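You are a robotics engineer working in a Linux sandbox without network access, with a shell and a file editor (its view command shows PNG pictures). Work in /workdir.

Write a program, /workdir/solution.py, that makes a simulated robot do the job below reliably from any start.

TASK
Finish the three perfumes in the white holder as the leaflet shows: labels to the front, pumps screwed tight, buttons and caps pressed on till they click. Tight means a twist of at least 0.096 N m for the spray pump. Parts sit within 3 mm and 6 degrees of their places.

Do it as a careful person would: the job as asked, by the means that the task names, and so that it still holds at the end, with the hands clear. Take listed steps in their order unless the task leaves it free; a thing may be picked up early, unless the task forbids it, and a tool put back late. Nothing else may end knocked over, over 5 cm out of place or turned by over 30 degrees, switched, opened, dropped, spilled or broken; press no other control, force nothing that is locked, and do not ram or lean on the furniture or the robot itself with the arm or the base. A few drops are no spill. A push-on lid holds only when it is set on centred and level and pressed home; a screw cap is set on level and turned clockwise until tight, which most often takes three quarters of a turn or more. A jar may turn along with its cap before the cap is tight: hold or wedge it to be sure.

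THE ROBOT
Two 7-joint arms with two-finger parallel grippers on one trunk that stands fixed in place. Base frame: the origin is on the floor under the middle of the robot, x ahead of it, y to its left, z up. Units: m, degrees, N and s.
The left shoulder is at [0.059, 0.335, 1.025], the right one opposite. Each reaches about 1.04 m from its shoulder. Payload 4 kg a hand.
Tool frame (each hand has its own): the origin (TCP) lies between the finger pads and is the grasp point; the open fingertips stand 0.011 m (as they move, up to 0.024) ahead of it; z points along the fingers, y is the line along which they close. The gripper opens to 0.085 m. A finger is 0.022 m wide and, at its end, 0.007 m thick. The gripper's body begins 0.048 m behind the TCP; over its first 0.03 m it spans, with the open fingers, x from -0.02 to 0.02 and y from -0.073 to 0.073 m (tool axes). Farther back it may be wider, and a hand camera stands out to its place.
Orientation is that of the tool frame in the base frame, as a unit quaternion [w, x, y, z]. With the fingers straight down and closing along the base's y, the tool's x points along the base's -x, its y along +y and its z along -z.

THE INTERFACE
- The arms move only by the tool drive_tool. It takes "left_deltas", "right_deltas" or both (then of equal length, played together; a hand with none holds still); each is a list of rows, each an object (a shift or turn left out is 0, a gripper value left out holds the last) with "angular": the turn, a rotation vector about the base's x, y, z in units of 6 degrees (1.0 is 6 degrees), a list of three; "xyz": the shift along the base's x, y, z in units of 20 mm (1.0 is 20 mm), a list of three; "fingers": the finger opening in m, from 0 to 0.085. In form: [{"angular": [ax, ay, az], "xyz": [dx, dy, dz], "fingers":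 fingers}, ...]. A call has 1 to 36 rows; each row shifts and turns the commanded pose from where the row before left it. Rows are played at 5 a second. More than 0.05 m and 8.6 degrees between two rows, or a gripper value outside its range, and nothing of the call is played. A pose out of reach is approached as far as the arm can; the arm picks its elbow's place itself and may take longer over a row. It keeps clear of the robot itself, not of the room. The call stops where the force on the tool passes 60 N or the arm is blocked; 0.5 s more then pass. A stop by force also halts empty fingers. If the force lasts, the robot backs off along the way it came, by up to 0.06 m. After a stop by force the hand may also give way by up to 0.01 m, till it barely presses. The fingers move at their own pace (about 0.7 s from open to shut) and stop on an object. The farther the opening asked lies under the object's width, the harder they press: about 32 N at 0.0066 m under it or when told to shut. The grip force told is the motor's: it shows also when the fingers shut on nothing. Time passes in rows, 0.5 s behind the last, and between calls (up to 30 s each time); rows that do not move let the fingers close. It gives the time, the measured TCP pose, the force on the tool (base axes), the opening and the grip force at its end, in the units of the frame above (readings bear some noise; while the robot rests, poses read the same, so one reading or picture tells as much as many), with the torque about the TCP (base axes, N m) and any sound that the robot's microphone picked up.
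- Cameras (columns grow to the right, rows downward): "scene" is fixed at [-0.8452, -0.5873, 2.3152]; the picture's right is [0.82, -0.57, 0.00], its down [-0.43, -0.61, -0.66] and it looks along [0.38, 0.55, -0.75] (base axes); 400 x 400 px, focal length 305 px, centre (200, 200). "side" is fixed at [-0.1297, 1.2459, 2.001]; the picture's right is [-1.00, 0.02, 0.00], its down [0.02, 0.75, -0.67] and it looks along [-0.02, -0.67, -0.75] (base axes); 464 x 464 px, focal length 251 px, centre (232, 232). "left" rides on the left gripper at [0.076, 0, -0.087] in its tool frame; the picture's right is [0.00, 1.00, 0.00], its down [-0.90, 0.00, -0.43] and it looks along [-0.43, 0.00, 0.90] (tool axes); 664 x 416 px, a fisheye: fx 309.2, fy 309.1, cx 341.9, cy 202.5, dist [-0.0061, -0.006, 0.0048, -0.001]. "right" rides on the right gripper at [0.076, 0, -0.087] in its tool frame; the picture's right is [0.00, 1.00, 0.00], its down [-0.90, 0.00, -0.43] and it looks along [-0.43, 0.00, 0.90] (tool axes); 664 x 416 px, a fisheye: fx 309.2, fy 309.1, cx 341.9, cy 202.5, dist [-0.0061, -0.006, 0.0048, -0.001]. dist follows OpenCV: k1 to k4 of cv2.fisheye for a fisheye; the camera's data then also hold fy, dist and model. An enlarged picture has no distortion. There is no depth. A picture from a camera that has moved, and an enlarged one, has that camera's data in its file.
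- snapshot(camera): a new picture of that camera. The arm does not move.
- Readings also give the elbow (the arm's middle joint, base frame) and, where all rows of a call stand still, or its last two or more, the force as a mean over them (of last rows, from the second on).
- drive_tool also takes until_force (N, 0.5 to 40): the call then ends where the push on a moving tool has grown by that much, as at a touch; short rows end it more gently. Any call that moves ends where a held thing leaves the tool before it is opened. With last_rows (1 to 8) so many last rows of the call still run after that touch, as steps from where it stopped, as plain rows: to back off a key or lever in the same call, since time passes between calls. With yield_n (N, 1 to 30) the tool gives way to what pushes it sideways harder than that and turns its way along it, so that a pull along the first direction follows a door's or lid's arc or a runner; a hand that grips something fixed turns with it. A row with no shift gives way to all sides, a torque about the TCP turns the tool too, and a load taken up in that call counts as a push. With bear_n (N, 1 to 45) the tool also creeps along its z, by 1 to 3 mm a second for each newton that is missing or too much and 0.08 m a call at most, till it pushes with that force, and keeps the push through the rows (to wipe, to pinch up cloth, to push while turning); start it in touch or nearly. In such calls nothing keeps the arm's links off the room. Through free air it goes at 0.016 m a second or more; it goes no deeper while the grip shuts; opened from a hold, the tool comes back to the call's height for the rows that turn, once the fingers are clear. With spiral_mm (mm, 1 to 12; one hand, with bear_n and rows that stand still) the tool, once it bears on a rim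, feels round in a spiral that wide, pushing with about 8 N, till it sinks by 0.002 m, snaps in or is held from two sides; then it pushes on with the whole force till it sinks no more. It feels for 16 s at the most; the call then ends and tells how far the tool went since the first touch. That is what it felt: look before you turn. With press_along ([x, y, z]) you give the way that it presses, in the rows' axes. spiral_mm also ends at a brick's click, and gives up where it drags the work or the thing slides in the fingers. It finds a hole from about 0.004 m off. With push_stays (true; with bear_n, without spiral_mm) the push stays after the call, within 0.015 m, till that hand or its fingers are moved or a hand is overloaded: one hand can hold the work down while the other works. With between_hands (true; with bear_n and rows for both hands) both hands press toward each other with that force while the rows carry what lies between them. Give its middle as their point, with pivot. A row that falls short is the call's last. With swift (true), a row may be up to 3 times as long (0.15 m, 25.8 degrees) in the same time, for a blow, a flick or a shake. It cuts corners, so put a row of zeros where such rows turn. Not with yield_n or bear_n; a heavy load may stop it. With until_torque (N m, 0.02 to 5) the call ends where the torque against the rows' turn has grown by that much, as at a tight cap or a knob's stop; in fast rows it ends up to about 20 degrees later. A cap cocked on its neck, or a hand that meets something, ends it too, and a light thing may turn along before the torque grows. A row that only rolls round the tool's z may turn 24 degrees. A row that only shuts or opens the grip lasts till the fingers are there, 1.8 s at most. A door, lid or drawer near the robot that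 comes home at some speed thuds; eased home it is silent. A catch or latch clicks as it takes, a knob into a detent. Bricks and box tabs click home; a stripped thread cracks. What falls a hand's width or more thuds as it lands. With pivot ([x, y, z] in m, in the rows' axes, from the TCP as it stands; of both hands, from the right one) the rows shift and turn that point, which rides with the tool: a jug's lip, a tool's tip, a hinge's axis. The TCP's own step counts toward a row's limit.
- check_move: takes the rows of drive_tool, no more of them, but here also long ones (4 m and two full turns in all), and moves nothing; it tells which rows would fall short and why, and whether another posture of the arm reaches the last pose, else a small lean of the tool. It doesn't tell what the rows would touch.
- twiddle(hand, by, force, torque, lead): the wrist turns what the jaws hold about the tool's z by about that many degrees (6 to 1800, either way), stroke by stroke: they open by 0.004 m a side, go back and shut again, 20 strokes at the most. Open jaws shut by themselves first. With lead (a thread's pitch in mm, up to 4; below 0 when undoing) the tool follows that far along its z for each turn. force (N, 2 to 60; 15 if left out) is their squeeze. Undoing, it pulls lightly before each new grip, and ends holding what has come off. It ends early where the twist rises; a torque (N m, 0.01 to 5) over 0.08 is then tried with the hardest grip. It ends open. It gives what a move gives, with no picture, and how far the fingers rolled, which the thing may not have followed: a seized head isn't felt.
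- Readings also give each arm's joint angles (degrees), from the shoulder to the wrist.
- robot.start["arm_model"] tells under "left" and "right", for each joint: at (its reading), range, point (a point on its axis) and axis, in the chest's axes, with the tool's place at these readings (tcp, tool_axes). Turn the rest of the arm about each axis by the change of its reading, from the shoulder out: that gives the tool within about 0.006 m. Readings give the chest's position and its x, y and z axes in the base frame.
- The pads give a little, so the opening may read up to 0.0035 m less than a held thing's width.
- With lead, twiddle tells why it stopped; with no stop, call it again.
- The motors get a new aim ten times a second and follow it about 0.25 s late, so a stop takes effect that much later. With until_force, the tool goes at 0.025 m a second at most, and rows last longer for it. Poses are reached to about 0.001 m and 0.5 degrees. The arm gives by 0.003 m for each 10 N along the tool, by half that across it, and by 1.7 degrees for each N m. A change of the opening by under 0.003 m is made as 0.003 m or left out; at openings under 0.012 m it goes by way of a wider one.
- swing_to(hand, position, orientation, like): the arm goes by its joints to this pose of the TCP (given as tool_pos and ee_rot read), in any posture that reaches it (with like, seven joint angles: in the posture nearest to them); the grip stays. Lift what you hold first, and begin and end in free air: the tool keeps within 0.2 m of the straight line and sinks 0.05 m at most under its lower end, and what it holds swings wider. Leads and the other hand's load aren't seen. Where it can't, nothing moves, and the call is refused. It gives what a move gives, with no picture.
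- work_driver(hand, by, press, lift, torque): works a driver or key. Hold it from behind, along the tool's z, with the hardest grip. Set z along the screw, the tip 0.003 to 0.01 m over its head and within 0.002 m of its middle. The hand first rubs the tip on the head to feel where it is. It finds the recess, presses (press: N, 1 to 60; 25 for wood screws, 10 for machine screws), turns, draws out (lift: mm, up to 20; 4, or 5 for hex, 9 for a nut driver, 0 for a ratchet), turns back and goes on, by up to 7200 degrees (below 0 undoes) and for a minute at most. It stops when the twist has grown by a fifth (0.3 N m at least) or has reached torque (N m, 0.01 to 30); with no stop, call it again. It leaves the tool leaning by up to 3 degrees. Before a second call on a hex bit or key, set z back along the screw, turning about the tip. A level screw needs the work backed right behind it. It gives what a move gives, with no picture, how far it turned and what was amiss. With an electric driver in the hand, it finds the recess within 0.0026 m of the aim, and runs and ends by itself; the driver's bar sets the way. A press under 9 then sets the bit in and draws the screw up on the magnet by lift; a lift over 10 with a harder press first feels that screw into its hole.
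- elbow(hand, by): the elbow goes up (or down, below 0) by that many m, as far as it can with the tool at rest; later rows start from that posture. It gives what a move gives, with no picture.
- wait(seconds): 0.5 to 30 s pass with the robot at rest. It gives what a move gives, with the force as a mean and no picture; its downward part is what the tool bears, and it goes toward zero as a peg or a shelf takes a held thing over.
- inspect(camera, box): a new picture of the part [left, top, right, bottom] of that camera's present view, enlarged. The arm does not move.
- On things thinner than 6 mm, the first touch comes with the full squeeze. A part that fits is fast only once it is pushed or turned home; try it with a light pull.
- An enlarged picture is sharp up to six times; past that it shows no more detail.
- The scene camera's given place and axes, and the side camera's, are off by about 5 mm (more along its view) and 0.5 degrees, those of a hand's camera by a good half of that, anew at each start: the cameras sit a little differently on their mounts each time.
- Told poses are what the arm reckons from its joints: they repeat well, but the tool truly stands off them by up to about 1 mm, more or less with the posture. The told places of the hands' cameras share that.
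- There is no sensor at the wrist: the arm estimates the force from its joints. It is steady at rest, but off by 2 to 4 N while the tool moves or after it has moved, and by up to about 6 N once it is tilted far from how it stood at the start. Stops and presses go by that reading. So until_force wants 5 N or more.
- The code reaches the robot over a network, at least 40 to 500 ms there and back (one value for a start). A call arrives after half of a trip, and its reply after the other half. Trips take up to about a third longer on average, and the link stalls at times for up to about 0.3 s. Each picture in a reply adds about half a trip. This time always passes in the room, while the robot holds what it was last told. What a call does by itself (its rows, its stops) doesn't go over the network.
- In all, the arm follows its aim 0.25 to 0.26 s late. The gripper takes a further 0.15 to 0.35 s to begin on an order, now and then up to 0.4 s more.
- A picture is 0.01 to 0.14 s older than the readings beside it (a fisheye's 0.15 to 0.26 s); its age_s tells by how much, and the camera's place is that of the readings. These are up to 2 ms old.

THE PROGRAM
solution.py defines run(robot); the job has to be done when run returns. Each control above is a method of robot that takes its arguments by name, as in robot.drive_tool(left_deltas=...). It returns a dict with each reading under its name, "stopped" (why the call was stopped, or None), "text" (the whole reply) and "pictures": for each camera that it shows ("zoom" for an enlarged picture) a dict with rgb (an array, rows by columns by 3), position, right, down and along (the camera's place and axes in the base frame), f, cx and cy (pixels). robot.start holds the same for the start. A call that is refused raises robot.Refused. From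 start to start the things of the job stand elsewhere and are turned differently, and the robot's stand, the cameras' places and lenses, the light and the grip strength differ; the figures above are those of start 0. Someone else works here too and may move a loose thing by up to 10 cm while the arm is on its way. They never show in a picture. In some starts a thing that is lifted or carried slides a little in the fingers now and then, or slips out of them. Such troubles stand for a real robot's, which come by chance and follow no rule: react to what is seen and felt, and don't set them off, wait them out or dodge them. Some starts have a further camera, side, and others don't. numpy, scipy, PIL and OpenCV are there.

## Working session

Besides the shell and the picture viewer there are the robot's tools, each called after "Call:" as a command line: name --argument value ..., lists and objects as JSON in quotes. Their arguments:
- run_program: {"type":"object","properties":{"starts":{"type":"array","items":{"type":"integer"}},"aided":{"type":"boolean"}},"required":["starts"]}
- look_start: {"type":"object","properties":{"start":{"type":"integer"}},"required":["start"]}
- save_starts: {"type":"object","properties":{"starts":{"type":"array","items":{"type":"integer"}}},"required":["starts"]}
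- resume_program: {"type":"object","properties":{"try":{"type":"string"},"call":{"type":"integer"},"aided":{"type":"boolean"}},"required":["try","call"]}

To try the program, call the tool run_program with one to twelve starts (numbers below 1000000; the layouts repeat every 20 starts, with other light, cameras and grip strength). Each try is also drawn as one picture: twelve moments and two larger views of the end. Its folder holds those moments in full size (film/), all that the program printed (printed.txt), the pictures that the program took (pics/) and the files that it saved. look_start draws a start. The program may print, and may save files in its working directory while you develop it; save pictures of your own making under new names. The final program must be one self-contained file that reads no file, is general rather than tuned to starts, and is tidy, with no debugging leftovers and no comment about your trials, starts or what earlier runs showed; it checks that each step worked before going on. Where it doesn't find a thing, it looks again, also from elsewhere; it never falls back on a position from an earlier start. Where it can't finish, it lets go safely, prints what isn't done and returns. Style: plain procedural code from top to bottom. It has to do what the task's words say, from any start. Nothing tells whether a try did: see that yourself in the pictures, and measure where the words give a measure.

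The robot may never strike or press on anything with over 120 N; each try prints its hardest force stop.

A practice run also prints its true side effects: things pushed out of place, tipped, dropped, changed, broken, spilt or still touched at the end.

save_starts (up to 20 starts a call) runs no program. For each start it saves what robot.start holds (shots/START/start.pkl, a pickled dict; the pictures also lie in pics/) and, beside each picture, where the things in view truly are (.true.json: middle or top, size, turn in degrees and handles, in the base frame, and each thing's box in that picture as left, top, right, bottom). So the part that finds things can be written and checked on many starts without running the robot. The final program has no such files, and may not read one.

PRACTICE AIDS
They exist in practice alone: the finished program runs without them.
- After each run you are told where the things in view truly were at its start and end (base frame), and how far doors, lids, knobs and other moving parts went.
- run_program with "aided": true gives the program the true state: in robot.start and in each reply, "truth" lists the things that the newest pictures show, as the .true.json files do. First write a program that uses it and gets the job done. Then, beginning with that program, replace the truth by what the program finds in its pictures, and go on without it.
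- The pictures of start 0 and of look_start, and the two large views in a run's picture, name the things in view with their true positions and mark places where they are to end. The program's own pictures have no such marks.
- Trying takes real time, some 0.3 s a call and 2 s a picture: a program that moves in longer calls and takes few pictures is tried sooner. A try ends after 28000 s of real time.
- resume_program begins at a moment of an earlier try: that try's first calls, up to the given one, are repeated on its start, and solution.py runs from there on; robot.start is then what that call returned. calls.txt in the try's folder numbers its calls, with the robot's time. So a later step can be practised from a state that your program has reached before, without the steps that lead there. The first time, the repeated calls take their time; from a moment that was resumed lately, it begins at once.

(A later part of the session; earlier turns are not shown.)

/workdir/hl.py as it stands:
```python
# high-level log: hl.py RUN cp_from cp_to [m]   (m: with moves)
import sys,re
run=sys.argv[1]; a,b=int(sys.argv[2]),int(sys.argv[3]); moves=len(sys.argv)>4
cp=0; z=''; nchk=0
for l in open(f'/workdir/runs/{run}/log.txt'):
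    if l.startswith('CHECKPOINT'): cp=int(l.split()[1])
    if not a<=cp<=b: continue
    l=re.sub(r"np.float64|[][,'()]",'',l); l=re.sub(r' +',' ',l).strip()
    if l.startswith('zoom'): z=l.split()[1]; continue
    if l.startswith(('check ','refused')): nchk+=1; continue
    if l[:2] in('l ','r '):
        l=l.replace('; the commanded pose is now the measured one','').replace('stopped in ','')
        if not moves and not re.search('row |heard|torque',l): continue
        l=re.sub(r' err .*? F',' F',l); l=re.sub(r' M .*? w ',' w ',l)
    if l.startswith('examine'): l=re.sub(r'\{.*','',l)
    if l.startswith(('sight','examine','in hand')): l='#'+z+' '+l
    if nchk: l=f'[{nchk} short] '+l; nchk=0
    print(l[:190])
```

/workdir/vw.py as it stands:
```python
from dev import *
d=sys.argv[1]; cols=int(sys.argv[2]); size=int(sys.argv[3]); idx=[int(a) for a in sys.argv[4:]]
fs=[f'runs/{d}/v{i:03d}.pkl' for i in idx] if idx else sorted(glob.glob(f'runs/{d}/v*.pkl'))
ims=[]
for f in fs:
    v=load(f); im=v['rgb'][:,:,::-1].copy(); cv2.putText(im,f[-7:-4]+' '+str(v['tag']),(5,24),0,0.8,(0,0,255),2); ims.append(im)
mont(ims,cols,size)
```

```bash
cd /workdir && python hl.py 025_start20 7 7 m | cut -c1-200 | sed 's/ J .* ;/ ;/' | tail -95
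```

```text
l 616.0 0.6644 0.1545 0.8616 -14.6 79.4 0.2 F 1.4 0.4 0.6 w 0.0127 ;
l 616.7 0.6655 0.1541 0.8578 -14.2 79.9 -0.4 F 2.7 0.2 3.0 w 0.0127 ;
miss 0.6 0.1 8.3
l 620.8 0.6653 0.1539 0.8501 -14.5 80.0 0.1 F 2.6 0.0 3.1 w 0.0127 ; row 17 left hand: the force on the tool changed by as much as was asked; the commanded pose no
l 622.5 0.6654 0.1539 0.8502 -14.4 79.6 0.0 F 2.7 -0.1 3.1 w 0.0127 ; row 6 left hand: the force on the tool changed by as much as was asked; the commanded pose now
l 624.4 0.6653 0.154 0.8502 -14.4 79.8 -0.2 F 2.8 0.2 2.9 w 0.0127 ; row 7 left hand: the force on the tool changed by as much as was asked; the commanded pose now 
insert button 0.4 -0.0 0.7
l 625.7 0.6653 0.154 0.8557 -14.4 79.6 -0.1 F 2.4 -0.4 0.6 w 0.0127 ;
l 627.0 0.6652 0.154 0.8556 -14.5 79.6 -0.0 F 2.3 -0.5 1.5 w 0.0127 ;
l 627.8 0.665 0.1538 0.8659 -14.4 79.6 -0.1 F 2.0 -0.5 0.5 w 0.0127 ;
l 628.5 0.665 0.1539 0.866 -14.4 79.6 -0.1 F 2.1 -0.4 0.5 w 0.0127 ;
l 629.3 0.6747 0.1518 0.8659 -14.4 79.6 -0.1 F 1.4 0.6 2.3 w 0.0127 ;
l 630.0 0.6743 0.1519 0.8656 -14.4 79.6 -0.1 F 1.6 0.5 2.1 w 0.0127 ;
l 631.3 0.6743 0.1519 0.8656 -14.4 79.6 -0.1 F 1.4 0.4 2.0 w 0.0127 ;
#62 in hand purple button 0.3 -0.2 0.1 -0.0 0.0 -0.0 0.84 48 0.82 47
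#63 sight purple pump 0.6853 0.1486 0.8161 0.2 -0.2 -0.2 0.6137 55
l 633.3 0.6653 0.1527 0.8652 -14.4 79.6 0.0 F 1.2 0.3 2.0 w 0.0127 ;
l 634.1 0.6644 0.1543 0.8615 -14.8 79.6 0.6 F 1.3 -0.1 2.1 w 0.0127 ;
l 634.8 0.6653 0.1538 0.8581 -14.4 79.6 -0.1 F 2.2 0.7 1.8 w 0.0127 ;
miss 0.5 0.1 8.7
l 638.9 0.6648 0.154 0.8501 -14.3 80.1 -0.3 F 1.9 -0.3 3.4 w 0.0127 ; row 17 left hand: the force on the tool changed by as much as was asked; the commanded pose no
l 640.7 0.6649 0.1539 0.8504 -14.5 79.5 0.2 F 3.3 -0.1 3.4 w 0.0127 ; row 6 left hand: the force on the tool changed by as much as was asked; the commanded pose now
l 642.4 0.6649 0.1539 0.8504 -14.3 79.5 0.1 F 2.6 0.0 4.1 w 0.0127 ; row 6 left hand: the force on the tool changed by as much as was asked; the commanded pose now 
insert button 0.1 0.2 1.0
l 643.8 0.6653 0.1538 0.8557 -14.5 79.4 0.2 F 1.7 -1.5 -0.8 w 0.0127 ;
l 645.0 0.6652 0.1538 0.856 -14.5 79.4 0.2 F 1.7 -1.0 0.1 w 0.0127 ;
l 645.8 0.6652 0.1539 0.8652 -14.5 79.5 0.2 F 0.6 -0.5 -0.4 w 0.0127 ;
l 646.6 0.665 0.1539 0.8662 -14.5 79.5 0.2 F 1.3 -0.6 0.7 w 0.0127 ;
l 647.3 0.6695 0.1521 0.8652 -14.5 79.5 0.2 F 2.3 -0.1 1.6 w 0.0127 ;
l 648.2 0.6694 0.152 0.8653 -14.5 79.5 0.2 F 2.3 0.1 1.8 w 0.0127 ;
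l 649.4 0.6694 0.152 0.8653 -14.5 79.5 0.2 F 2.2 -0.1 1.8 w 0.0127 ;
#64 in hand purple button -0.2 0.2 0.2 0.0 -0.0 0.0 0.85 49 0.83 48
#65 sight purple pump 0.6858 0.1494 0.8161 0.5 0.8 -0.2 0.6147 52
l 651.4 0.6668 0.1549 0.8661 -14.5 79.5 0.2 F 2.9 -1.2 2.2 w 0.0127 ;
l 652.2 0.6668 0.1534 0.8605 -14.2 79.5 -0.5 F 3.1 0.3 1.8 w 0.0127 ;
l 652.9 0.6658 0.1546 0.859 -14.6 79.4 0.2 F 2.4 -0.9 1.9 w 0.0127 ;
miss -0.7 0.3 9.3
l 657.0 0.666 0.1548 0.8501 -14.6 80.3 0.1 F 2.0 1.1 4.0 w 0.0127 ; row 17 left hand: the force on the tool changed by as much as was asked; the commanded pose now 
l 658.8 0.666 0.1548 0.8502 -14.4 80.0 -0.1 F 2.8 0.7 3.7 w 0.0127 ; row 6 left hand: the force on the tool changed by as much as was asked; the commanded pose now 
l 660.7 0.666 0.1548 0.8502 -14.4 80.2 -0.1 F 1.8 0.6 3.2 w 0.0127 ; row 7 left hand: the force on the tool changed by as much as was asked; the commanded pose now 
insert button -0.5 0.5 0.5
l 662.0 0.6666 0.1551 0.8552 -14.4 79.9 -0.1 F 1.9 -0.5 1.1 w 0.0127 ;
l 663.3 0.6664 0.1549 0.8555 -14.4 80.0 -0.1 F 2.0 -0.6 1.2 w 0.0127 ;
l 664.3 0.6662 0.1548 0.866 -14.3 80.0 -0.2 F 3.0 0.3 1.1 w 0.0127 ;
l 665.0 0.6663 0.1548 0.8661 -14.4 80.0 -0.1 F 3.0 0.6 0.9 w 0.0127 ;
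l 665.8 0.6704 0.1539 0.8661 -14.3 79.5 -0.2 F 2.4 0.7 2.0 w 0.0127 ;
l 666.5 0.6703 0.1537 0.866 -14.3 79.5 -0.2 F 2.6 0.6 2.1 w 0.0127 ;
l 667.8 0.6703 0.1537 0.866 -14.3 79.5 -0.2 F 2.4 0.5 2.2 w 0.0127 ;
#66 in hand purple button 0.2 0.0 -0.1 0.0 -0.0 0.0 0.84 48 0.82 46
#67 sight purple pump 0.6858 0.1494 0.8161 0.1 -0.0 -0.2 0.6131 54
l 669.8 0.6641 0.1549 0.8655 -14.3 79.5 -0.2 F 3.2 0.5 1.7 w 0.0127 ;
l 670.6 0.664 0.1544 0.8611 -14.5 79.9 0.4 F 2.8 0.1 2.5 w 0.0127 ;
l 671.3 0.664 0.1547 0.8583 -14.5 79.3 0.3 F 2.2 0.2 2.0 w 0.0127 ;
miss -0.1 -0.3 8.7
l 675.3 0.6648 0.1546 0.8504 -14.1 80.2 -0.2 F 2.8 0.6 3.2 w 0.0127 ; row 17 left hand: the force on the tool changed by as much as was asked; the commanded pose no
l 677.2 0.6644 0.1547 0.8505 -14.1 80.1 -0.4 F 3.1 -0.7 2.7 w 0.0127 ; row 7 left hand: the force on the tool changed by as much as was asked; the commanded pose no
l 679.1 0.6646 0.1547 0.8504 -14.0 80.2 -0.5 F 3.8 -0.8 3.3 w 0.0127 ; row 7 left hand: the force on the tool changed by as much as was asked; the commanded pose no
insert button 0.5 -0.3 0.8
l 680.4 0.664 0.1555 0.8561 -14.2 79.8 -0.4 F 2.2 0.5 1.6 w 0.0127 ;
l 681.7 0.664 0.1554 0.856 -14.4 79.8 -0.3 F 2.1 0.4 1.6 w 0.0127 ;
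l 682.5 0.664 0.1556 0.8659 -14.2 79.8 -0.4 F 1.7 -0.3 0.5 w 0.0127 ;
l 683.2 0.6641 0.1554 0.8656 -14.4 79.8 -0.3 F 1.4 -0.5 0.4 w 0.0127 ;
l 684.0 0.6753 0.1519 0.8662 -14.4 79.8 -0.3 F 1.2 0.7 1.3 w 0.0127 ;
l 684.7 0.675 0.1519 0.8663 -14.4 79.8 -0.3 F 1.5 0.9 1.1 w 0.0127 ;
l 686.0 0.675 0.1519 0.8662 -14.4 79.8 -0.3 F 1.4 0.7 1.3 w 0.0127 ;
#68 in hand purple button -0.1 0.2 0.1 0.0 -0.0 0.0 0.85 49 0.85 49
#69 sight purple pump 0.6852 0.1498 0.8161 -0.6 0.3 -0.2 0.6077 56
l 688.2 0.6644 0.156 0.8649 -14.6 79.4 0.3 F 1.9 -0.6 0.3 w 0.0127 ;
l 688.9 0.6656 0.1571 0.8623 -14.2 79.5 -0.4 F 1.4 -0.6 1.8 w 0.0127 ;
l 689.7 0.6656 0.1561 0.8579 -14.5 79.9 0.4 F 3.0 -1.2 1.3 w 0.0127 ;
miss 0.5 -0.3 8.2
l 693.3 0.6652 0.1557 0.8502 -15.0 79.7 -0.1 F 0.8 0.1 3.2 w 0.0127 ; row 15 left hand: the force on the tool changed by as much as was asked; the commanded pose no
l 695.2 0.6653 0.1559 0.8503 -15.1 79.5 -0.1 F 0.4 1.0 2.7 w 0.0127 ; row 7 left hand: the force on the tool changed by as much as was asked; the commanded pose now
l 697.1 0.6654 0.1558 0.8503 -14.7 79.6 -0.4 F 1.0 -1.0 1.5 w 0.0127 ; row 7 left hand: the force on the tool changed by as much as was asked; the commanded pose no
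insert button 0.3 -0.6 0.6
l 698.4 0.6655 0.1567 0.8563 -14.7 79.5 -0.3 F 2.3 -0.4 0.9 w 0.0127 ;
l 699.7 0.6655 0.1566 0.856 -14.7 79.5 -0.3 F 2.2 -0.6 0.8 w 0.0127 ;
l 700.6 0.6651 0.1565 0.8658 -14.8 79.6 -0.3 F 2.9 0.7 1.4 w 0.0127 ;
l 701.3 0.6652 0.1565 0.8659 -14.8 79.6 -0.3 F 2.9 0.7 1.5 w 0.0127 ;
l 702.1 0.6701 0.154 0.8656 -14.6 79.5 0.3 F 1.2 0.6 1.8 w 0.0127 ;
l 702.8 0.67 0.154 0.8657 -14.5 79.5 0.3 F 1.4 0.7 2.0 w 0.0127 ;
l 704.1 0.67 0.154 0.8656 -14.6 79.5 0.3 F 1.3 0.8 1.7 w 0.0127 ;
#70 in hand purple button -0.2 -0.3 -0.2 -0.1 -0.1 -0.0 0.84 49 0.85 50
#71 sight purple pump 0.6853 0.15 0.8161 0.1 0.2 -0.2 0.6271 56
l 706.0 0.6641 0.1535 0.8654 -14.2 79.5 -0.4 F 1.4 -0.6 1.5 w 0.0127 ;
l 706.7 0.6647 0.1544 0.8625 -14.5 80.0 0.3 F 1.9 0.1 1.8 w 0.0127 ;
l 707.5 0.6649 0.1534 0.8571 -14.4 79.6 -0.1 F 1.0 0.6 2.0 w 0.0127 ;
miss 0.2 -0.4 7.5
l 710.4 0.6648 0.1534 0.8532 -14.2 79.9 -0.1 F 1.7 0.8 4.0 w 0.0127 ; row 12 left hand: the force on the tool changed by as much as was asked; the commanded pose no
insert button 0.1 -0.4 3.6
l 711.8 0.6651 0.1535 0.8591 -14.6 79.4 -0.1 F 0.9 -0.4 0.9 w 0.0127 ;
l 713.2 0.665 0.1533 0.859 -14.8 79.4 -0.1 F 1.0 -0.5 0.9 w 0.0127 ;
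l 713.9 0.6648 0.1535 0.8659 -14.6 79.4 -0.1 F 1.7 0.4 1.2 w 0.0127 ;
TROUBLE purple button it does not go into its place
l 714.9 0.6644 0.1537 0.8755 -14.6 79.4 -0.1 F 1.8 -0.1 1.1 w 0.0127 ;
```

```bash
cd /workdir && for s in 21 22 23 25 27 28 31; do echo "== $s"; python hl.py 025_start$s 1 40 m | awk '/^CHECK/{k=$4; c=$3} k=="button" && /^miss/{p=1; print c, $0; next} p{print} /^insert/{p=0}' | sed 's/ J [-0-9 ]* ;/ ;/; s/\(left\|right\) hand: the force on the tool changed by as much as was asked//; s/; the commanded.*measured one//; s/; the comm[a-z ]*//' | cut -c1-150; done | head -150
```

```text
== 21
purple miss -0.0 0.9 8.0
l 648.9 0.6819 -0.0479 0.8669 -29.8 20.2 -0.2 F -2.1 2.9 1.1 w 0.0127 ; row 17 
insert button 0.4 -0.1 0.3 snap
pink miss 0.1 0.3 8.8
r 729.4 0.6664 0.0993 0.8524 29.9 80.6 -0.0 F -4.0 -0.5 7.8 w 0.0123 ; {heard: snap}
insert button -0.2 -0.2 -0.5 snap
== 22
purple miss 0.8 0.6 8.7
r 792.2 0.6851 -0.149 0.8687 16.0 0.1 -0.1 F 1.2 0.6 2.4 w 0.0127 ; row 12 
insert button 0.8 0.4 4.9
purple miss 0.4 0.5 8.0
r 808.2 0.6846 -0.1493 0.8643 15.9 0.2 0.1 F 0.9 1.3 1.4 w 0.0127 ; row 17 
insert button 0.3 0.2 0.4 snap
green miss -0.0 -0.5 9.0
l 858.9 0.6673 -0.0612 0.8568 -27.8 80.1 0.3 F 4.7 -3.1 -1.9 w 0.0127 ; row 13 
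insert button 0.6 -0.4 6.2
green miss 0.3 -0.8 9.0
l 874.5 0.6671 -0.0607 0.8563 -27.2 80.1 -0.6 F 3.4 -3.5 -0.8 w 0.0127 ; row 16 
insert button 0.7 0.2 5.2
green miss 0.6 -0.8 8.5
l 889.0 0.668 -0.0619 0.858 -27.4 80.2 -0.1 F 4.9 -2.2 -1.4 w 0.0127 ; row 11 
insert button 0.4 -0.3 7.0
green miss -0.1 -0.6 8.1
l 904.8 0.6662 -0.0609 0.8517 -27.9 80.7 -0.1 F 2.9 -0.7 7.6 w 0.0127 ; {heard: snap}
insert button 0.7 -0.6 0.6 snap
== 23
purple miss -0.8 -0.5 7.9
l 671.8 0.6661 0.0604 0.8507 -30.0 82.3 -0.1 F -0.6 0.2 2.2 w 0.0127 ; row 16 
insert button 0.3 -0.5 -0.4 snap
pink miss -0.7 -0.2 8.5
l 755.0 0.6844 0.2096 0.8646 -15.3 -0.1 0.2 F 0.0 2.6 2.4 w 0.0127 ; row 16 
insert button 0.4 -0.0 0.5 snap
green miss -0.6 0.1 8.3
r 809.7 0.661 0.1155 0.8553 32.1 74.7 0.0 F -1.8 -1.9 2.0 w 0.0127 ;
insert button -0.8 0.3 -7.6
green miss -0.3 0.6 8.6
r 826.2 0.6629 0.1164 0.8609 32.1 76.1 0.2 F -4.6 -2.5 8.2 w 0.0127 ;
r 828.1 0.6612 0.1164 0.8533 32.1 75.5 0.1 F -3.2 -0.9 3.2 w 0.0127 ; row 7 
insert button -0.8 0.8 -9.2
green miss -0.6 -0.5 8.3
r 842.9 0.6638 0.1172 0.861 32.0 75.5 0.3 F -4.3 -4.3 10.8 w 0.0127 ;
r 845.3 0.6635 0.1172 0.8612 31.8 75.0 0.4 F -2.6 0.3 1.1 w 0.0127 ; row 9 
r 847.3 0.6634 0.1171 0.8616 32.0 74.5 0.3 F -3.0 0.4 2.3 w 0.0127 ; row 7 
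insert button 0.1 0.2 -0.8
green miss -0.2 -0.2 7.8
r 862.1 0.6611 0.1161 0.8548 32.0 74.5 0.2 F -1.2 -2.0 2.6 w 0.0127 ;
insert button -0.4 0.2 -7.2
green miss -0.1 0.5 7.7
r 877.5 0.663 0.118 0.8613 31.6 75.1 0.4 F -3.7 -3.1 11.0 w 0.0127 ;
r 880.0 0.6633 0.1183 0.8614 31.5 75.1 0.5 F -2.1 -1.3 4.9 w 0.0127 ; row 9 
r 882.2 0.6622 0.1178 0.8616 31.4 74.7 0.5 F -2.7 0.0 3.1 w 0.0127 ; row 8 
insert button 0.1 0.1 0.0
green miss -0.3 -0.7 8.5
r 897.2 0.6646 0.1159 0.8612 31.6 75.5 0.8 F -3.8 -2.5 10.5 w 0.0127 ;
r 899.2 0.6645 0.1156 0.8613 31.5 75.2 0.9 F -2.9 -1.0 3.8 w 0.0127 ; row 7 
r 901.5 0.664 0.1157 0.8615 31.6 74.9 0.6 F -1.3 -0.7 3.3 w 0.0127 ; row 8 
insert button 0.3 -0.2 0.0
== 25
green miss -0.5 0.8 8.4
l 721.4 0.6763 0.0826 0.8639 -15.6 0.1 0.2 F -0.4 -0.7 0.7 w 0.0128 ; row 14 
insert button 0.3 0.5 0.3 snap
pink miss 0.1 0.7 8.3
l 763.9 0.6843 0.1608 0.8624 -14.0 -0.8 0.0 F -0.8 -0.7 0.0 w 0.0128 ; row 17 
insert button 0.4 -0.0 1.2 snap
== 27
purple miss 0.2 0.0 8.6
l 717.5 0.6645 -0.0444 0.8482 -14.4 89.7 -0.4 F -1.7 4.4 -2.4 w 0.0128 ; row 17 
insert button 1.1 -0.3 -1.2 snap
pink miss -0.2 0.4 8.3
r 783.0 0.6668 0.0995 0.8525 30.4 80.5 -0.2 F 0.0 0.1 1.2 w 0.0128 ; row 17 
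insert button 0.2 0.3 -0.2 snap
== 28
purple miss 0.1 -0.1 9.1
l 764.3 0.6665 0.0609 0.8511 -30.2 80.3 0.1 F -4.1 -0.5 -0.9 w 0.0128 ; row 18 
insert button 0.4 0.0 -0.9 snap
green miss -0.1 0.2 9.0
l 830.7 0.6647 0.1352 0.851 -14.5 80.5 -0.2 F -6.6 -2.1 8.8 w 0.0128 ; {heard: snap}
insert button 0.5 0.2 -0.3 snap
pink miss -0.8 -0.4 8.2
l 890.7 0.6645 0.2151 0.851 -15.6 80.0 0.4 F -4.4 -3.8 0.1 w 0.0128 ; row 17 
insert button 0.2 -0.1 -0.5 snap
== 31
purple miss -0.2 0.5 8.3
l 755.6 0.6638 0.155 0.8537 -15.1 79.2 0.4 F 1.3 0.3 5.0 w 0.0124 ; row 17 
insert button -0.1 -0.0 -0.2 snap
green miss -0.6 -0.5 8.5
l 804.3 0.6842 0.2298 0.8643 -2.3 0.1 0.0 F 0.1 1.4 2.4 w 0.0128 ; row 16 
insert button 0.2 -0.2 0.0 snap
pink miss -0.0 -0.3 8.6
l 871.8 0.6633 0.3106 0.8529 -2.4 78.0 0.7 F 1.9 -0.5 6.3 w 0.0128 ; row 17 
insert button 0.2 -0.1 -0.6 snap
```

```bash
cd /workdir && python hl.py 025_start20 7 7 | cut -c1-200 | sed 's/ J .* ;/ ;/' | head -12; for s in 26 29; do echo "== $s"; python hl.py 025_start$s 1 40 m | awk '/^CHECK/{k=$4; c=$3} k=="button" && /^(plan|#.*exam)/{print} k=="button" && /^miss/{p=1; print c, $0; next} p{print} /^insert/{p=0}' | sed 's/ J [-0-9 ]* ;/ ;/; s/\(left\|right\) hand: the force on the tool changed by as much as was asked//; s/; the commanded.*measured one//; s/; the comm[a-z ]*//' | cut -c1-150 | head -16; done; cat rp.py; grep -n "button" src/d_shapes.py
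```

```text
CHECKPOINT 7 purple button 572.9 cpu 50
#56 examine purple button 0.6225 0.2345 0.7465 -0.6474 0.7622 0.0 0.7271 
plan purple button 1.3357 left True 0.013 0.024 130.0 -10.0 -0.0 -14.0 80.0 0.0 -21.0 0.0 15.0 True
#57 sight purple button 0.6237 0.2317 0.7465 1.2 -2.8 0.0 0.7616 60
#58 sight purple button 0.6243 0.2307 0.7466 0.6 -1.0 0.0 0.7266 59
#59 sight purple button 0.6242 0.231 0.7466 -0.1 0.3 0.0 0.7183 58
#60 in hand purple button 1.7 -0.0 -2.7 -0.0 0.2 -0.0 0.21 -6 0.84 48
#61 sight purple pump 0.6851 0.1488 0.8161 1.0 -1.4 -0.2 0.6134 55
miss 0.6 0.1 8.3
l 620.8 0.6653 0.1539 0.8501 -14.5 80.0 0.1 F 2.6 0.0 3.1 w 0.0127 ; row 17 left hand: the force on the tool changed by as much as was asked; the commanded pose no
l 622.5 0.6654 0.1539 0.8502 -14.4 79.6 0.0 F 2.7 -0.1 3.1 w 0.0127 ; row 6 left hand: the force on the tool changed by as much as was asked; the commanded pose now
l 624.4 0.6653 0.154 0.8502 -14.4 79.8 -0.2 F 2.8 0.2 2.9 w 0.0127 ; row 7 left hand: the force on the tool changed by as much as was asked; the commanded pose now 
== 26
#65 examine purple button 0.673 0.2107 0.7465 0.203 -0.9792 0.0 0.6732 
plan purple button 1.131 left True 0.013 0.024 -78.0 -0.0 -0.0 -15.0 90.0 0.0 -20.0 0.0 11.0 True
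purple miss 0.2 -0.3 8.3
l 683.5 0.6618 -0.0938 0.8539 -15.2 87.2 -0.2 F -3.1 2.3 -0.7 w 0.0129 ; row 17 
l 685.4 0.6617 -0.0933 0.854 -15.1 87.0 -0.6 F -2.9 1.6 -0.2 w 0.0129 ; row 7 
l 687.9 0.6617 -0.0934 0.8541 -15.2 86.7 -0.2 F -2.5 2.2 -1.2 w 0.0129 ; row 9 
insert button 0.6 -0.4 2.0
purple miss -0.1 0.8 8.2
l 702.2 0.662 -0.0922 0.8543 -15.5 86.7 0.1 F -4.0 2.6 -0.4 w 0.0129 ; row 17 
l 704.4 0.6614 -0.0926 0.8545 -15.1 86.5 -0.2 F -3.4 2.3 -0.7 w 0.0129 ; row 8 
l 706.3 0.6615 -0.0924 0.8543 -15.3 86.8 -0.7 F -3.6 2.6 0.1 w 0.0129 ; row 7 
insert button 0.3 0.4 2.2
purple miss 0.6 1.0 8.3
l 720.5 0.6648 -0.094 0.8536 -15.5 87.0 0.1 F -3.9 2.2 -0.2 w 0.0129 ; row 17 
l 722.9 0.6644 -0.0941 0.8487 -15.5 87.0 0.1 F -2.8 3.6 5.1 w 0.0129 ;
insert button 1.6 -0.5 -3.2
== 29
#65 examine purple button 0.6389 0.2238 0.7465 -0.9089 -0.4171 0.0 0.6957 
plan purple button 1.4259 left True 0.013 0.024 -155.0 -10.0 -0.0 -30.0 80.0 -0.0 -21.0 0.0 15.0 True
purple miss -0.4 0.1 8.3
l 740.0 0.6644 -0.0376 0.8551 -29.5 80.0 -0.2 F -0.5 -1.3 1.7 w 0.0127 ; row 16 
l 742.1 0.6637 -0.0373 0.8553 -29.4 79.6 -0.2 F -0.9 -1.0 1.1 w 0.0127 ; row 7 
l 744.2 0.6637 -0.0373 0.8552 -29.4 79.7 -0.2 F -0.6 -0.8 0.8 w 0.0127 ; row 7 
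insert button -0.1 0.5 2.6
purple miss -0.1 0.1 9.1
l 760.6 0.6659 -0.0389 0.8501 -30.0 80.1 -0.1 F 1.0 -1.6 6.2 w 0.0127 ;
l 762.7 0.6659 -0.0389 0.8503 -30.1 80.2 -0.1 F 0.7 -1.2 0.8 w 0.0127 ; row 7 
l 764.9 0.6658 -0.0388 0.8504 -30.1 80.0 -0.0 F 1.0 -1.0 0.6 w 0.0127 ; row 7 
insert button 1.1 -0.2 -1.3
purple miss 0.1 -1.1 8.4
l 781.7 0.6662 -0.039 0.8507 -29.8 80.1 -0.0 F 0.0 -2.0 1.4 w 0.0127 ; row 17 
l 783.9 0.6662 -0.0393 0.8508 -29.3 79.9 -0.1 F -0.3 -1.3 0.8 w 0.0127 ; row 7 
l 786.2 0.6664 -0.0393 0.8507 -29.3 80.1 0.1 F -0.6 -0.9 1.1 w 0.0127 ; row 8 
# replay sight / held fits of a run and draw them: rp.py RUN cols size idx...
from dev import *
import dev
d=sys.argv[1]; ims=[]
for i in map(int,sys.argv[4:]):
    v=replay(f'runs/{d}/v{i:03d}.pkl'); t=v['tag']; print(i,end=' ')
    if t[0]=='held':
        try: dev.look_in_hand(v['hand'])
        except Trouble as e: print(e)
        k=t[1][1]; ims.append(crop(v,[(SHAPES[k],v['tool']@S['held'][1])],0.03+2*SHAPES[k]['radius']))
    elif t[0]=='sight':
        T,c=dev.sight(v['hand'],t[1],t[2],*t[3:]); k=t[1][1]; w=among(v,others(t[1]))
        if S['held']: w['covers'].append((SHAPES[S['held'][0][1]],v['tool']@S['held'][1]))
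        ims.append(crop(w,[(form_of(k,T),T)],0.03+2*form_of(k,T)['radius']))
    else:
        T0=S['things'].get(t,pose(v['centre'])); w=among(v,others(t)); T,c=close_fit(w,t[1],T0); log(t,T[:3,3],T[:3,2],c)
        ims.append(crop(w,[(form_of(t[1],T),T)],0.03+2*SHAPES[t[1]]['radius']))
mont(ims,int(sys.argv[2]),int(sys.argv[3]))
57:    'button': shape(**BUTTON),
71:         'button': ((0, 0, 8), 7.5, shape(drums=[(5.7, 1, 15)]))}
```

```bash
cd /workdir && sed -n 35,75p src/d_shapes.py; python vw.py 025_start20 3 500 56 59 60 61 62 63 2>&1 | tail -3
```

```text
                walls=np.reshape(walls, (-1, 4)) * MM, drums=np.reshape(drums, (-1, 3)) * MM,
                boxes=np.reshape(boxes, (-1, 3, 2)) * MM, edges={},
                hulls=hulls, corners=corners, centre=centre, radius=np.linalg.norm(corners - centre, axis=1).max())


COLLAR = dict(rings=[(15, 0), (15, 1.2), (11.1, 15), (10, 16), (7, 20), (2, 28)],
              walls=[(11.1, 1.2, 11.1, 15), (7, 16, 7, 20), (2, 20, 2, 28)],
              drums=[(15, 0, 1.2), (11.1, 0, 15), (10, 15, 16), (7, 16, 20), (2, 20, 28)])
BUTTON = dict(rings=[(3.4, 0), (6.5, 0), (6.5, 15), (5.5, 16)], walls=[(6.5, 0, 6.5, 15)], drums=[(6.5, 0, 15), (5.5, 15, 16)])
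SHAPES = {
    'holder': shape([frame((-36, 36), (-125, 125), 0)] + [frame((-16, 16), (y - 24, y + 24), 0) for y in (-80, 0, 80)],
                    boxes=[((-36, 36), (-125, 125), (-25, 0)), ((-12, 12), (-148, 148), (-25, -14))]),
    'rest': shape([frame((-25, 25), (-85, 85), 0)] + [circle(0, y, 0, 4.5) for y in (-58, 0, 58)],
                  boxes=[((-25, 25), (-85, 85), (-60, 0))]),
    'bottle': shape([frame(-15.1, (-18, 18), (23.3, 56.3))], rounded(((-11, 11), (-19, 19), (8, 56.2)), 3),
                    rings=[(6.9, 80), (4.75, 80), (7.6, 66)], walls=[(7.6, 66, 7.6, 78)], drums=[(6.9, 66, 80), (7.6, 66, 78)],
                    boxes=[((-10.1, 10.1), (-18.1, 18.1), (9, 55.3)), ((-15.1, -14.7), (-18, 18), (23.3, 56.3))],
                    glass=[((-15, 15), (-23, 23), (0, 66))]),
    'collar': shape(**COLLAR),
    'pump': shape(rings=COLLAR['rings'] + [(1.5, -54), (7.5, 0)],
                  walls=COLLAR['walls'] + [(1.5, -54, 1.5, -14), (1.5, -14, 3.5, -8), (3.5, -8, 3.5, 0)],
                  drums=COLLAR['drums'] + [(1.5, -54, -11), (3.5, -11, 0)]),
    'button': shape(**BUTTON),
    'head': shape(**{name: BUTTON[name] + list(np.subtract(COLLAR[name][:-1], drop))
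                     for name, drop in (('rings', (0, 22)), ('walls', (0, 22, 0, 22)), ('drums', (0, 22, 22)))}),
    'cap': shape(rings=[(12.5, 0), (16, 0), (16.2, 2), (16.2, 6), (16, 44), (14, 46)], walls=[(16, 6, 16, 44)],
                 drums=[(16, 0, 44), (14, 44, 46)]),
}


# The middle of each thing as seen from above, its radius there, and the solid that shows its colour.
MARKS = {'holder': ((-25.7, 0, 0), 7, shape(boxes=[((-30, -21), (-4.5, 4.5), (-0.1, 0))])),
         'rest': ((0, 0, 0), 60, shape(boxes=[((-23, 23), (-83, 83), (-0.1, 0))])),
         'cap': ((0, 0, 25), 19, shape(drums=[(14, 9, 44)])),
         'bottle': ((0, 0, 48), 17, shape(boxes=[((-9, 9), (-18, 18), (50, 55))])),
         'pump': ((0, 0, 8), 12, shape(drums=[(10, 1, 15)])),
         'button': ((0, 0, 8), 7.5, shape(drums=[(5.7, 1, 15)]))}
PALM = (-20, 20), (-73, 73), (-100, -55)


def fingertip(opening):
```

View /workdir/view/a.png

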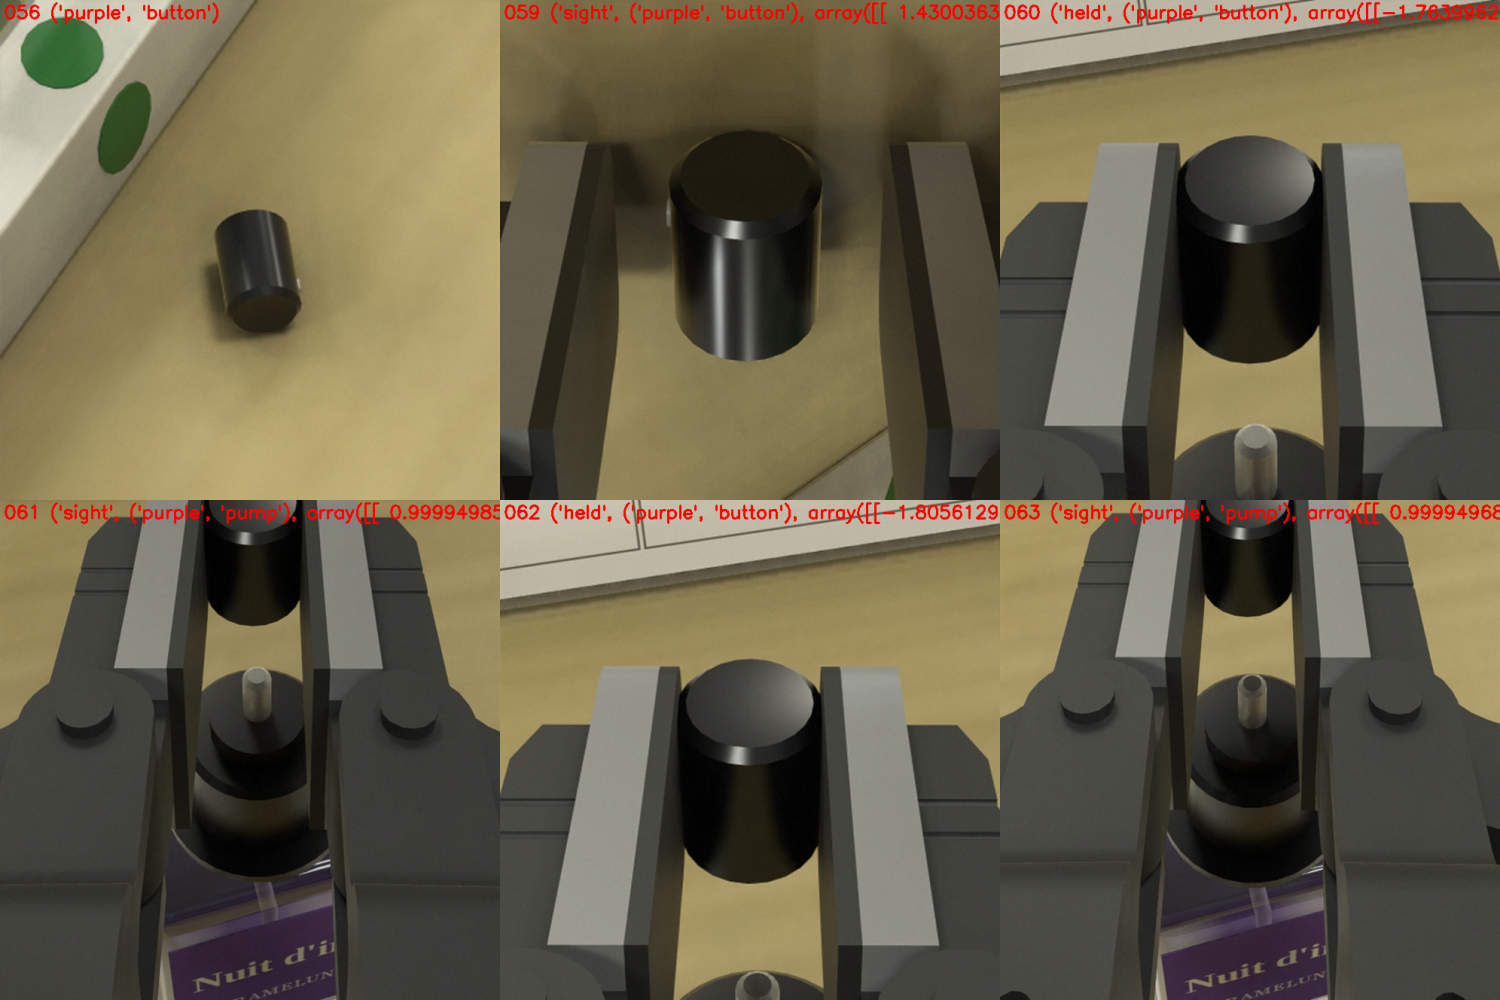

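```bash
cd /workdir && python rp.py 025_start20 3 500 56 57 58 59 60 62 2>&1 | cut -c1-200; python hl.py 025_start20 7 7 m | cut -c1-200 | sed 's/ J .* ;/ ;/' | sed -n 8,34p; sed -n 72,141p src/d_shapes.py
```

```text
56 ('purple', 'button') [0.6225, 0.2345, 0.7465] [-0.6472, 0.7623, 0.0] 0.7215
57 sight ('purple', 'button') [0.6237, 0.2317, 0.7465] [1.2, -2.8, 0.0] 0.7588 60
58 sight ('purple', 'button') [0.6243, 0.2307, 0.7466] [0.6, -1.0, 0.0] 0.7162 57
59 sight ('purple', 'button') [0.6242, 0.231, 0.7466] [-0.1, 0.3, 0.0] 0.7228 58
60 in hand ('purple', 'button') [1.7, -0.0, -2.7] [-0.0, 0.2, -0.0] [(np.float64(0.22), -6), (np.float64(0.84), 48)]
62 in hand ('purple', 'button') [0.3, -0.2, 0.1] [-0.0, 0.0, -0.0] [(np.float64(0.84), 49), (np.float64(0.82), 47)]
l 583.4 0.4935 0.3994 0.9509 -59.8 39.8 -0.0 F 1.9 -0.8 1.9 w 0.0328 ;
l 589.6 0.6138 0.2463 0.9506 130.5 -10.1 0.0 F 2.0 -0.1 1.9 w 0.0239 ;
l 590.9 0.6133 0.2464 0.8177 130.4 -10.2 0.1 F 2.0 0.8 0.7 w 0.0239 ;
l 592.1 0.6133 0.2461 0.818 130.3 -10.2 -0.1 F 2.3 0.8 1.2 w 0.0239 ;
#57 sight purple button 0.6237 0.2317 0.7465 1.2 -2.8 0.0 0.7616 60
l 594.9 0.614 0.244 0.7801 130.4 -10.1 0.0 F 1.7 -0.3 1.7 w 0.0239 ;
l 595.8 0.6144 0.2421 0.7723 129.8 -9.4 -0.1 F 0.7 -0.3 1.2 w 0.0239 ;
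l 596.6 0.6139 0.2438 0.7673 130.4 -10.2 -0.0 F 1.0 -0.1 1.0 w 0.0239 ;
l 597.8 0.6139 0.2436 0.7674 130.3 -10.2 -0.1 F 1.0 -0.2 1.0 w 0.0239 ;
#58 sight purple button 0.6243 0.2307 0.7466 0.6 -1.0 0.0 0.7266 59
l 599.1 0.6146 0.242 0.7676 130.3 -10.2 -0.1 F 1.6 1.1 0.0 w 0.0239 ;
l 600.4 0.6147 0.242 0.7678 130.3 -10.2 -0.1 F 1.7 1.1 0.1 w 0.0239 ;
#59 sight purple button 0.6242 0.231 0.7466 -0.1 0.3 0.0 0.7183 58
l 602.0 0.6148 0.2421 0.7678 129.8 -10.2 0.1 F 1.8 0.7 0.0 w 0.0127 ;
l 603.1 0.6143 0.2426 0.7825 129.8 -10.2 0.1 F 1.9 -0.1 -0.2 w 0.0127 ;
l 610.4 0.6684 0.1527 0.8757 -14.5 79.9 0.2 F 1.0 0.0 2.8 w 0.0127 ;
l 611.2 0.6684 0.1522 0.8689 -14.5 79.9 0.2 F 2.7 -0.6 3.2 w 0.0127 ;
l 612.0 0.6686 0.1534 0.8689 -14.5 79.9 0.2 F 2.2 0.3 2.1 w 0.0127 ;
l 613.2 0.6686 0.1534 0.8689 -14.5 79.9 0.2 F 2.2 0.1 2.2 w 0.0127 ;
#60 in hand purple button 1.7 -0.0 -2.7 -0.0 0.2 -0.0 0.21 -6 0.84 48
#61 sight purple pump 0.6851 0.1488 0.8161 1.0 -1.4 -0.2 0.6134 55
l 615.2 0.6648 0.1531 0.8652 -14.5 79.4 0.2 F 3.4 -0.1 1.2 w 0.0127 ;
l 616.0 0.6644 0.1545 0.8616 -14.6 79.4 0.2 F 1.4 0.4 0.6 w 0.0127 ;
l 616.7 0.6655 0.1541 0.8578 -14.2 79.9 -0.4 F 2.7 0.2 3.0 w 0.0127 ;
miss 0.6 0.1 8.3
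l 620.8 0.6653 0.1539 0.8501 -14.5 80.0 0.1 F 2.6 0.0 3.1 w 0.0127 ; row 17 left hand: the force on the tool changed by as much as was asked; the commanded pose no
l 622.5 0.6654 0.1539 0.8502 -14.4 79.6 0.0 F 2.7 -0.1 3.1 w 0.0127 ; row 6 left hand: the force on the tool changed by as much as was asked; the commanded pose now
PALM = (-20, 20), (-73, 73), (-100, -55)


def fingertip(opening):
    """How far the fingertips stand ahead of the TCP."""
    return 0.0105 + 0.05715 * (np.sqrt(1 - (0.655 - (0.085 - opening) / 0.1143) ** 2) - 0.756)


def jaws(opening):
    """The boxes of the fingers and their links in the tool frame; the two pads come first."""
    y, tip = opening / 2 / MM, fingertip(opening) / MM
    return [((-x, x), sorted((side * (y + a), side * (y + b))), (tip - c, tip - d))
            for x, a, b, c, d in ((11, 0, 7.5, 37.5, 0), (7.5, 7.5, 14, 42, 6.5), (18, 0, 33, 60, 38)) for side in (-1, 1)]


def gripper(opening):
    """The boxes of the fingers, their outer links, the hand's body, its camera and the wrist."""
    y, z = np.linspace((opening / 2 / MM + 33, fingertip(opening) / MM - 45), (min(74, 63 + 200 * opening), -64 - 280 * opening), 4).T
    links = [((-19, 19), (-y[n + 1], y[n + 1]), (z[n + 1] if n < 2 else -100, z[n])) for n in range(3)]
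    return np.array(jaws(opening) + links + [((-56, 100), (-16, 16), (-125, -83)), ((-45, 45), (-45, 45), (-250, -100)),
                                             ((0, 85), (-47, 47), (-175, -137)), ((-60, 60), (-60, 60), (-370, -250))]) * MM


def pad_edges(opening):
    """The edges of the finger pads that the hand's own camera sees."""
    y, tip = opening / 2 / MM, fingertip(opening) / MM
    lines = [[(11, dy, 7), (11, dy, 36.3)] for dy in (0, 1.5, 6.62)] + [
        [(11, 2, 37.33), (11, 6.1, 37.33)], [(-5, 0, 0), (5, 0, 0)], [(-11, 0, 7), (-11, 0, 36.3)],
        [(9.62, 1, 1.38), (9.62, 5.9, 1.38)], [(-10, 0, 37.33), (10, 0, 37.33)]]
    return shape([[(x, side * (y + dy), tip - dz) for x, dy, dz in line] for line in lines for side in (-1, 1)])


def along(line, spacing):
    """Evenly spaced points on the pieces of a line, and the way it runs at each."""
    pieces = [(a, b, max(1, round(np.linalg.norm(b - a) / spacing))) for a, b in zip(line, line[1:])]
    return np.vstack([np.hstack([a + np.outer((np.arange(n) + 0.5) / n, b - a), np.tile(unit(b - a), (n, 1))])
                      for a, b, n in pieces])


def edges(form, eye, spacing):
    """Points on a shape's edges, and on the outline of its round walls as seen from `eye`, with their directions."""
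    if spacing not in form['edges']:
        sharp = [along(line, spacing) for line in form['lines']]
        for r, z in form['rings']:
            turn = np.linspace(0, 2 * np.pi, max(8, round(2 * np.pi * r / spacing)), endpoint=False)
            sharp.append(np.column_stack([r * np.cos(turn), r * np.sin(turn), z + 0 * turn, -np.sin(turn), np.cos(turn), 0 * turn]))
        walls = [along(wall.reshape(2, 2), spacing) for wall in form['walls']]
        bevels = [np.r_[point, bevel[2]] for bevel in form['bevels'] for point in along(bevel[:2], spacing)]
        form['edges'][spacing] = np.vstack(sharp), np.vstack(walls + [np.zeros((0, 4))]), np.reshape(bevels, (-1, 9))
    sharp, walls, bevels = form['edges'][spacing]
    points, ways, outward = np.hsplit(bevels, 3)
    across = unit(np.cross(ways, eye - points))
    against_air = abs((across * np.sign(outward)).sum(1)) > abs(across).max(1)
    soft = np.hstack([points + outward * np.where(against_air[:, None], abs(across), 0.5 ** 0.5), ways])
    cosine = (walls[:, 0] + walls[:, 2] / walls[:, 3] * (eye[2] - walls[:, 1])) / max(np.hypot(*eye[:2]), 1e-6)
    r, z, dr, dz = np.tile(walls[abs(cosine) < 1], (2, 1)).T
    turn = np.arctan2(eye[1], eye[0]) + np.outer((1, -1), np.arccos(cosine[abs(cosine) < 1])).ravel()
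    c, s = np.cos(turn), np.sin(turn)
    return np.hsplit(np.vstack([sharp, soft, np.column_stack([r * c, r * s, z, dr * c, dr * s, dz])]), 2)


def hidden(form, points, eye, grow=-0.00015):
    """Which points the shape's solids hide from `eye`; all in the shape's frame."""
    p, d = points[:, None], (eye - points)[:, None] + 1e-12
    near, far = np.sort((form['boxes'] + [-grow, grow] - p[..., None]) / d[..., None], -1).transpose(3, 0, 1, 2)
    blocked = (np.maximum(near.max(-1), 0) < np.minimum(far.min(-1), 1)).any(1)
    a, b = (d[..., :2] ** 2).sum(-1), (p[..., :2] * d[..., :2]).sum(-1)
    root = np.sqrt(np.maximum(b * b - a * ((p[..., :2] ** 2).sum(-1) - (form['drums'][:, 0] + grow) ** 2), 0))
    near, far = np.sort((form['drums'][:, 1:] + [-grow, grow] - p[..., 2:]) / d[..., 2:], -1).transpose(2, 0, 1)
    return blocked | (np.maximum(np.maximum(near, (-b - root) / a), 0) < np.minimum(far, (-b + root) / a)).any(1)
```

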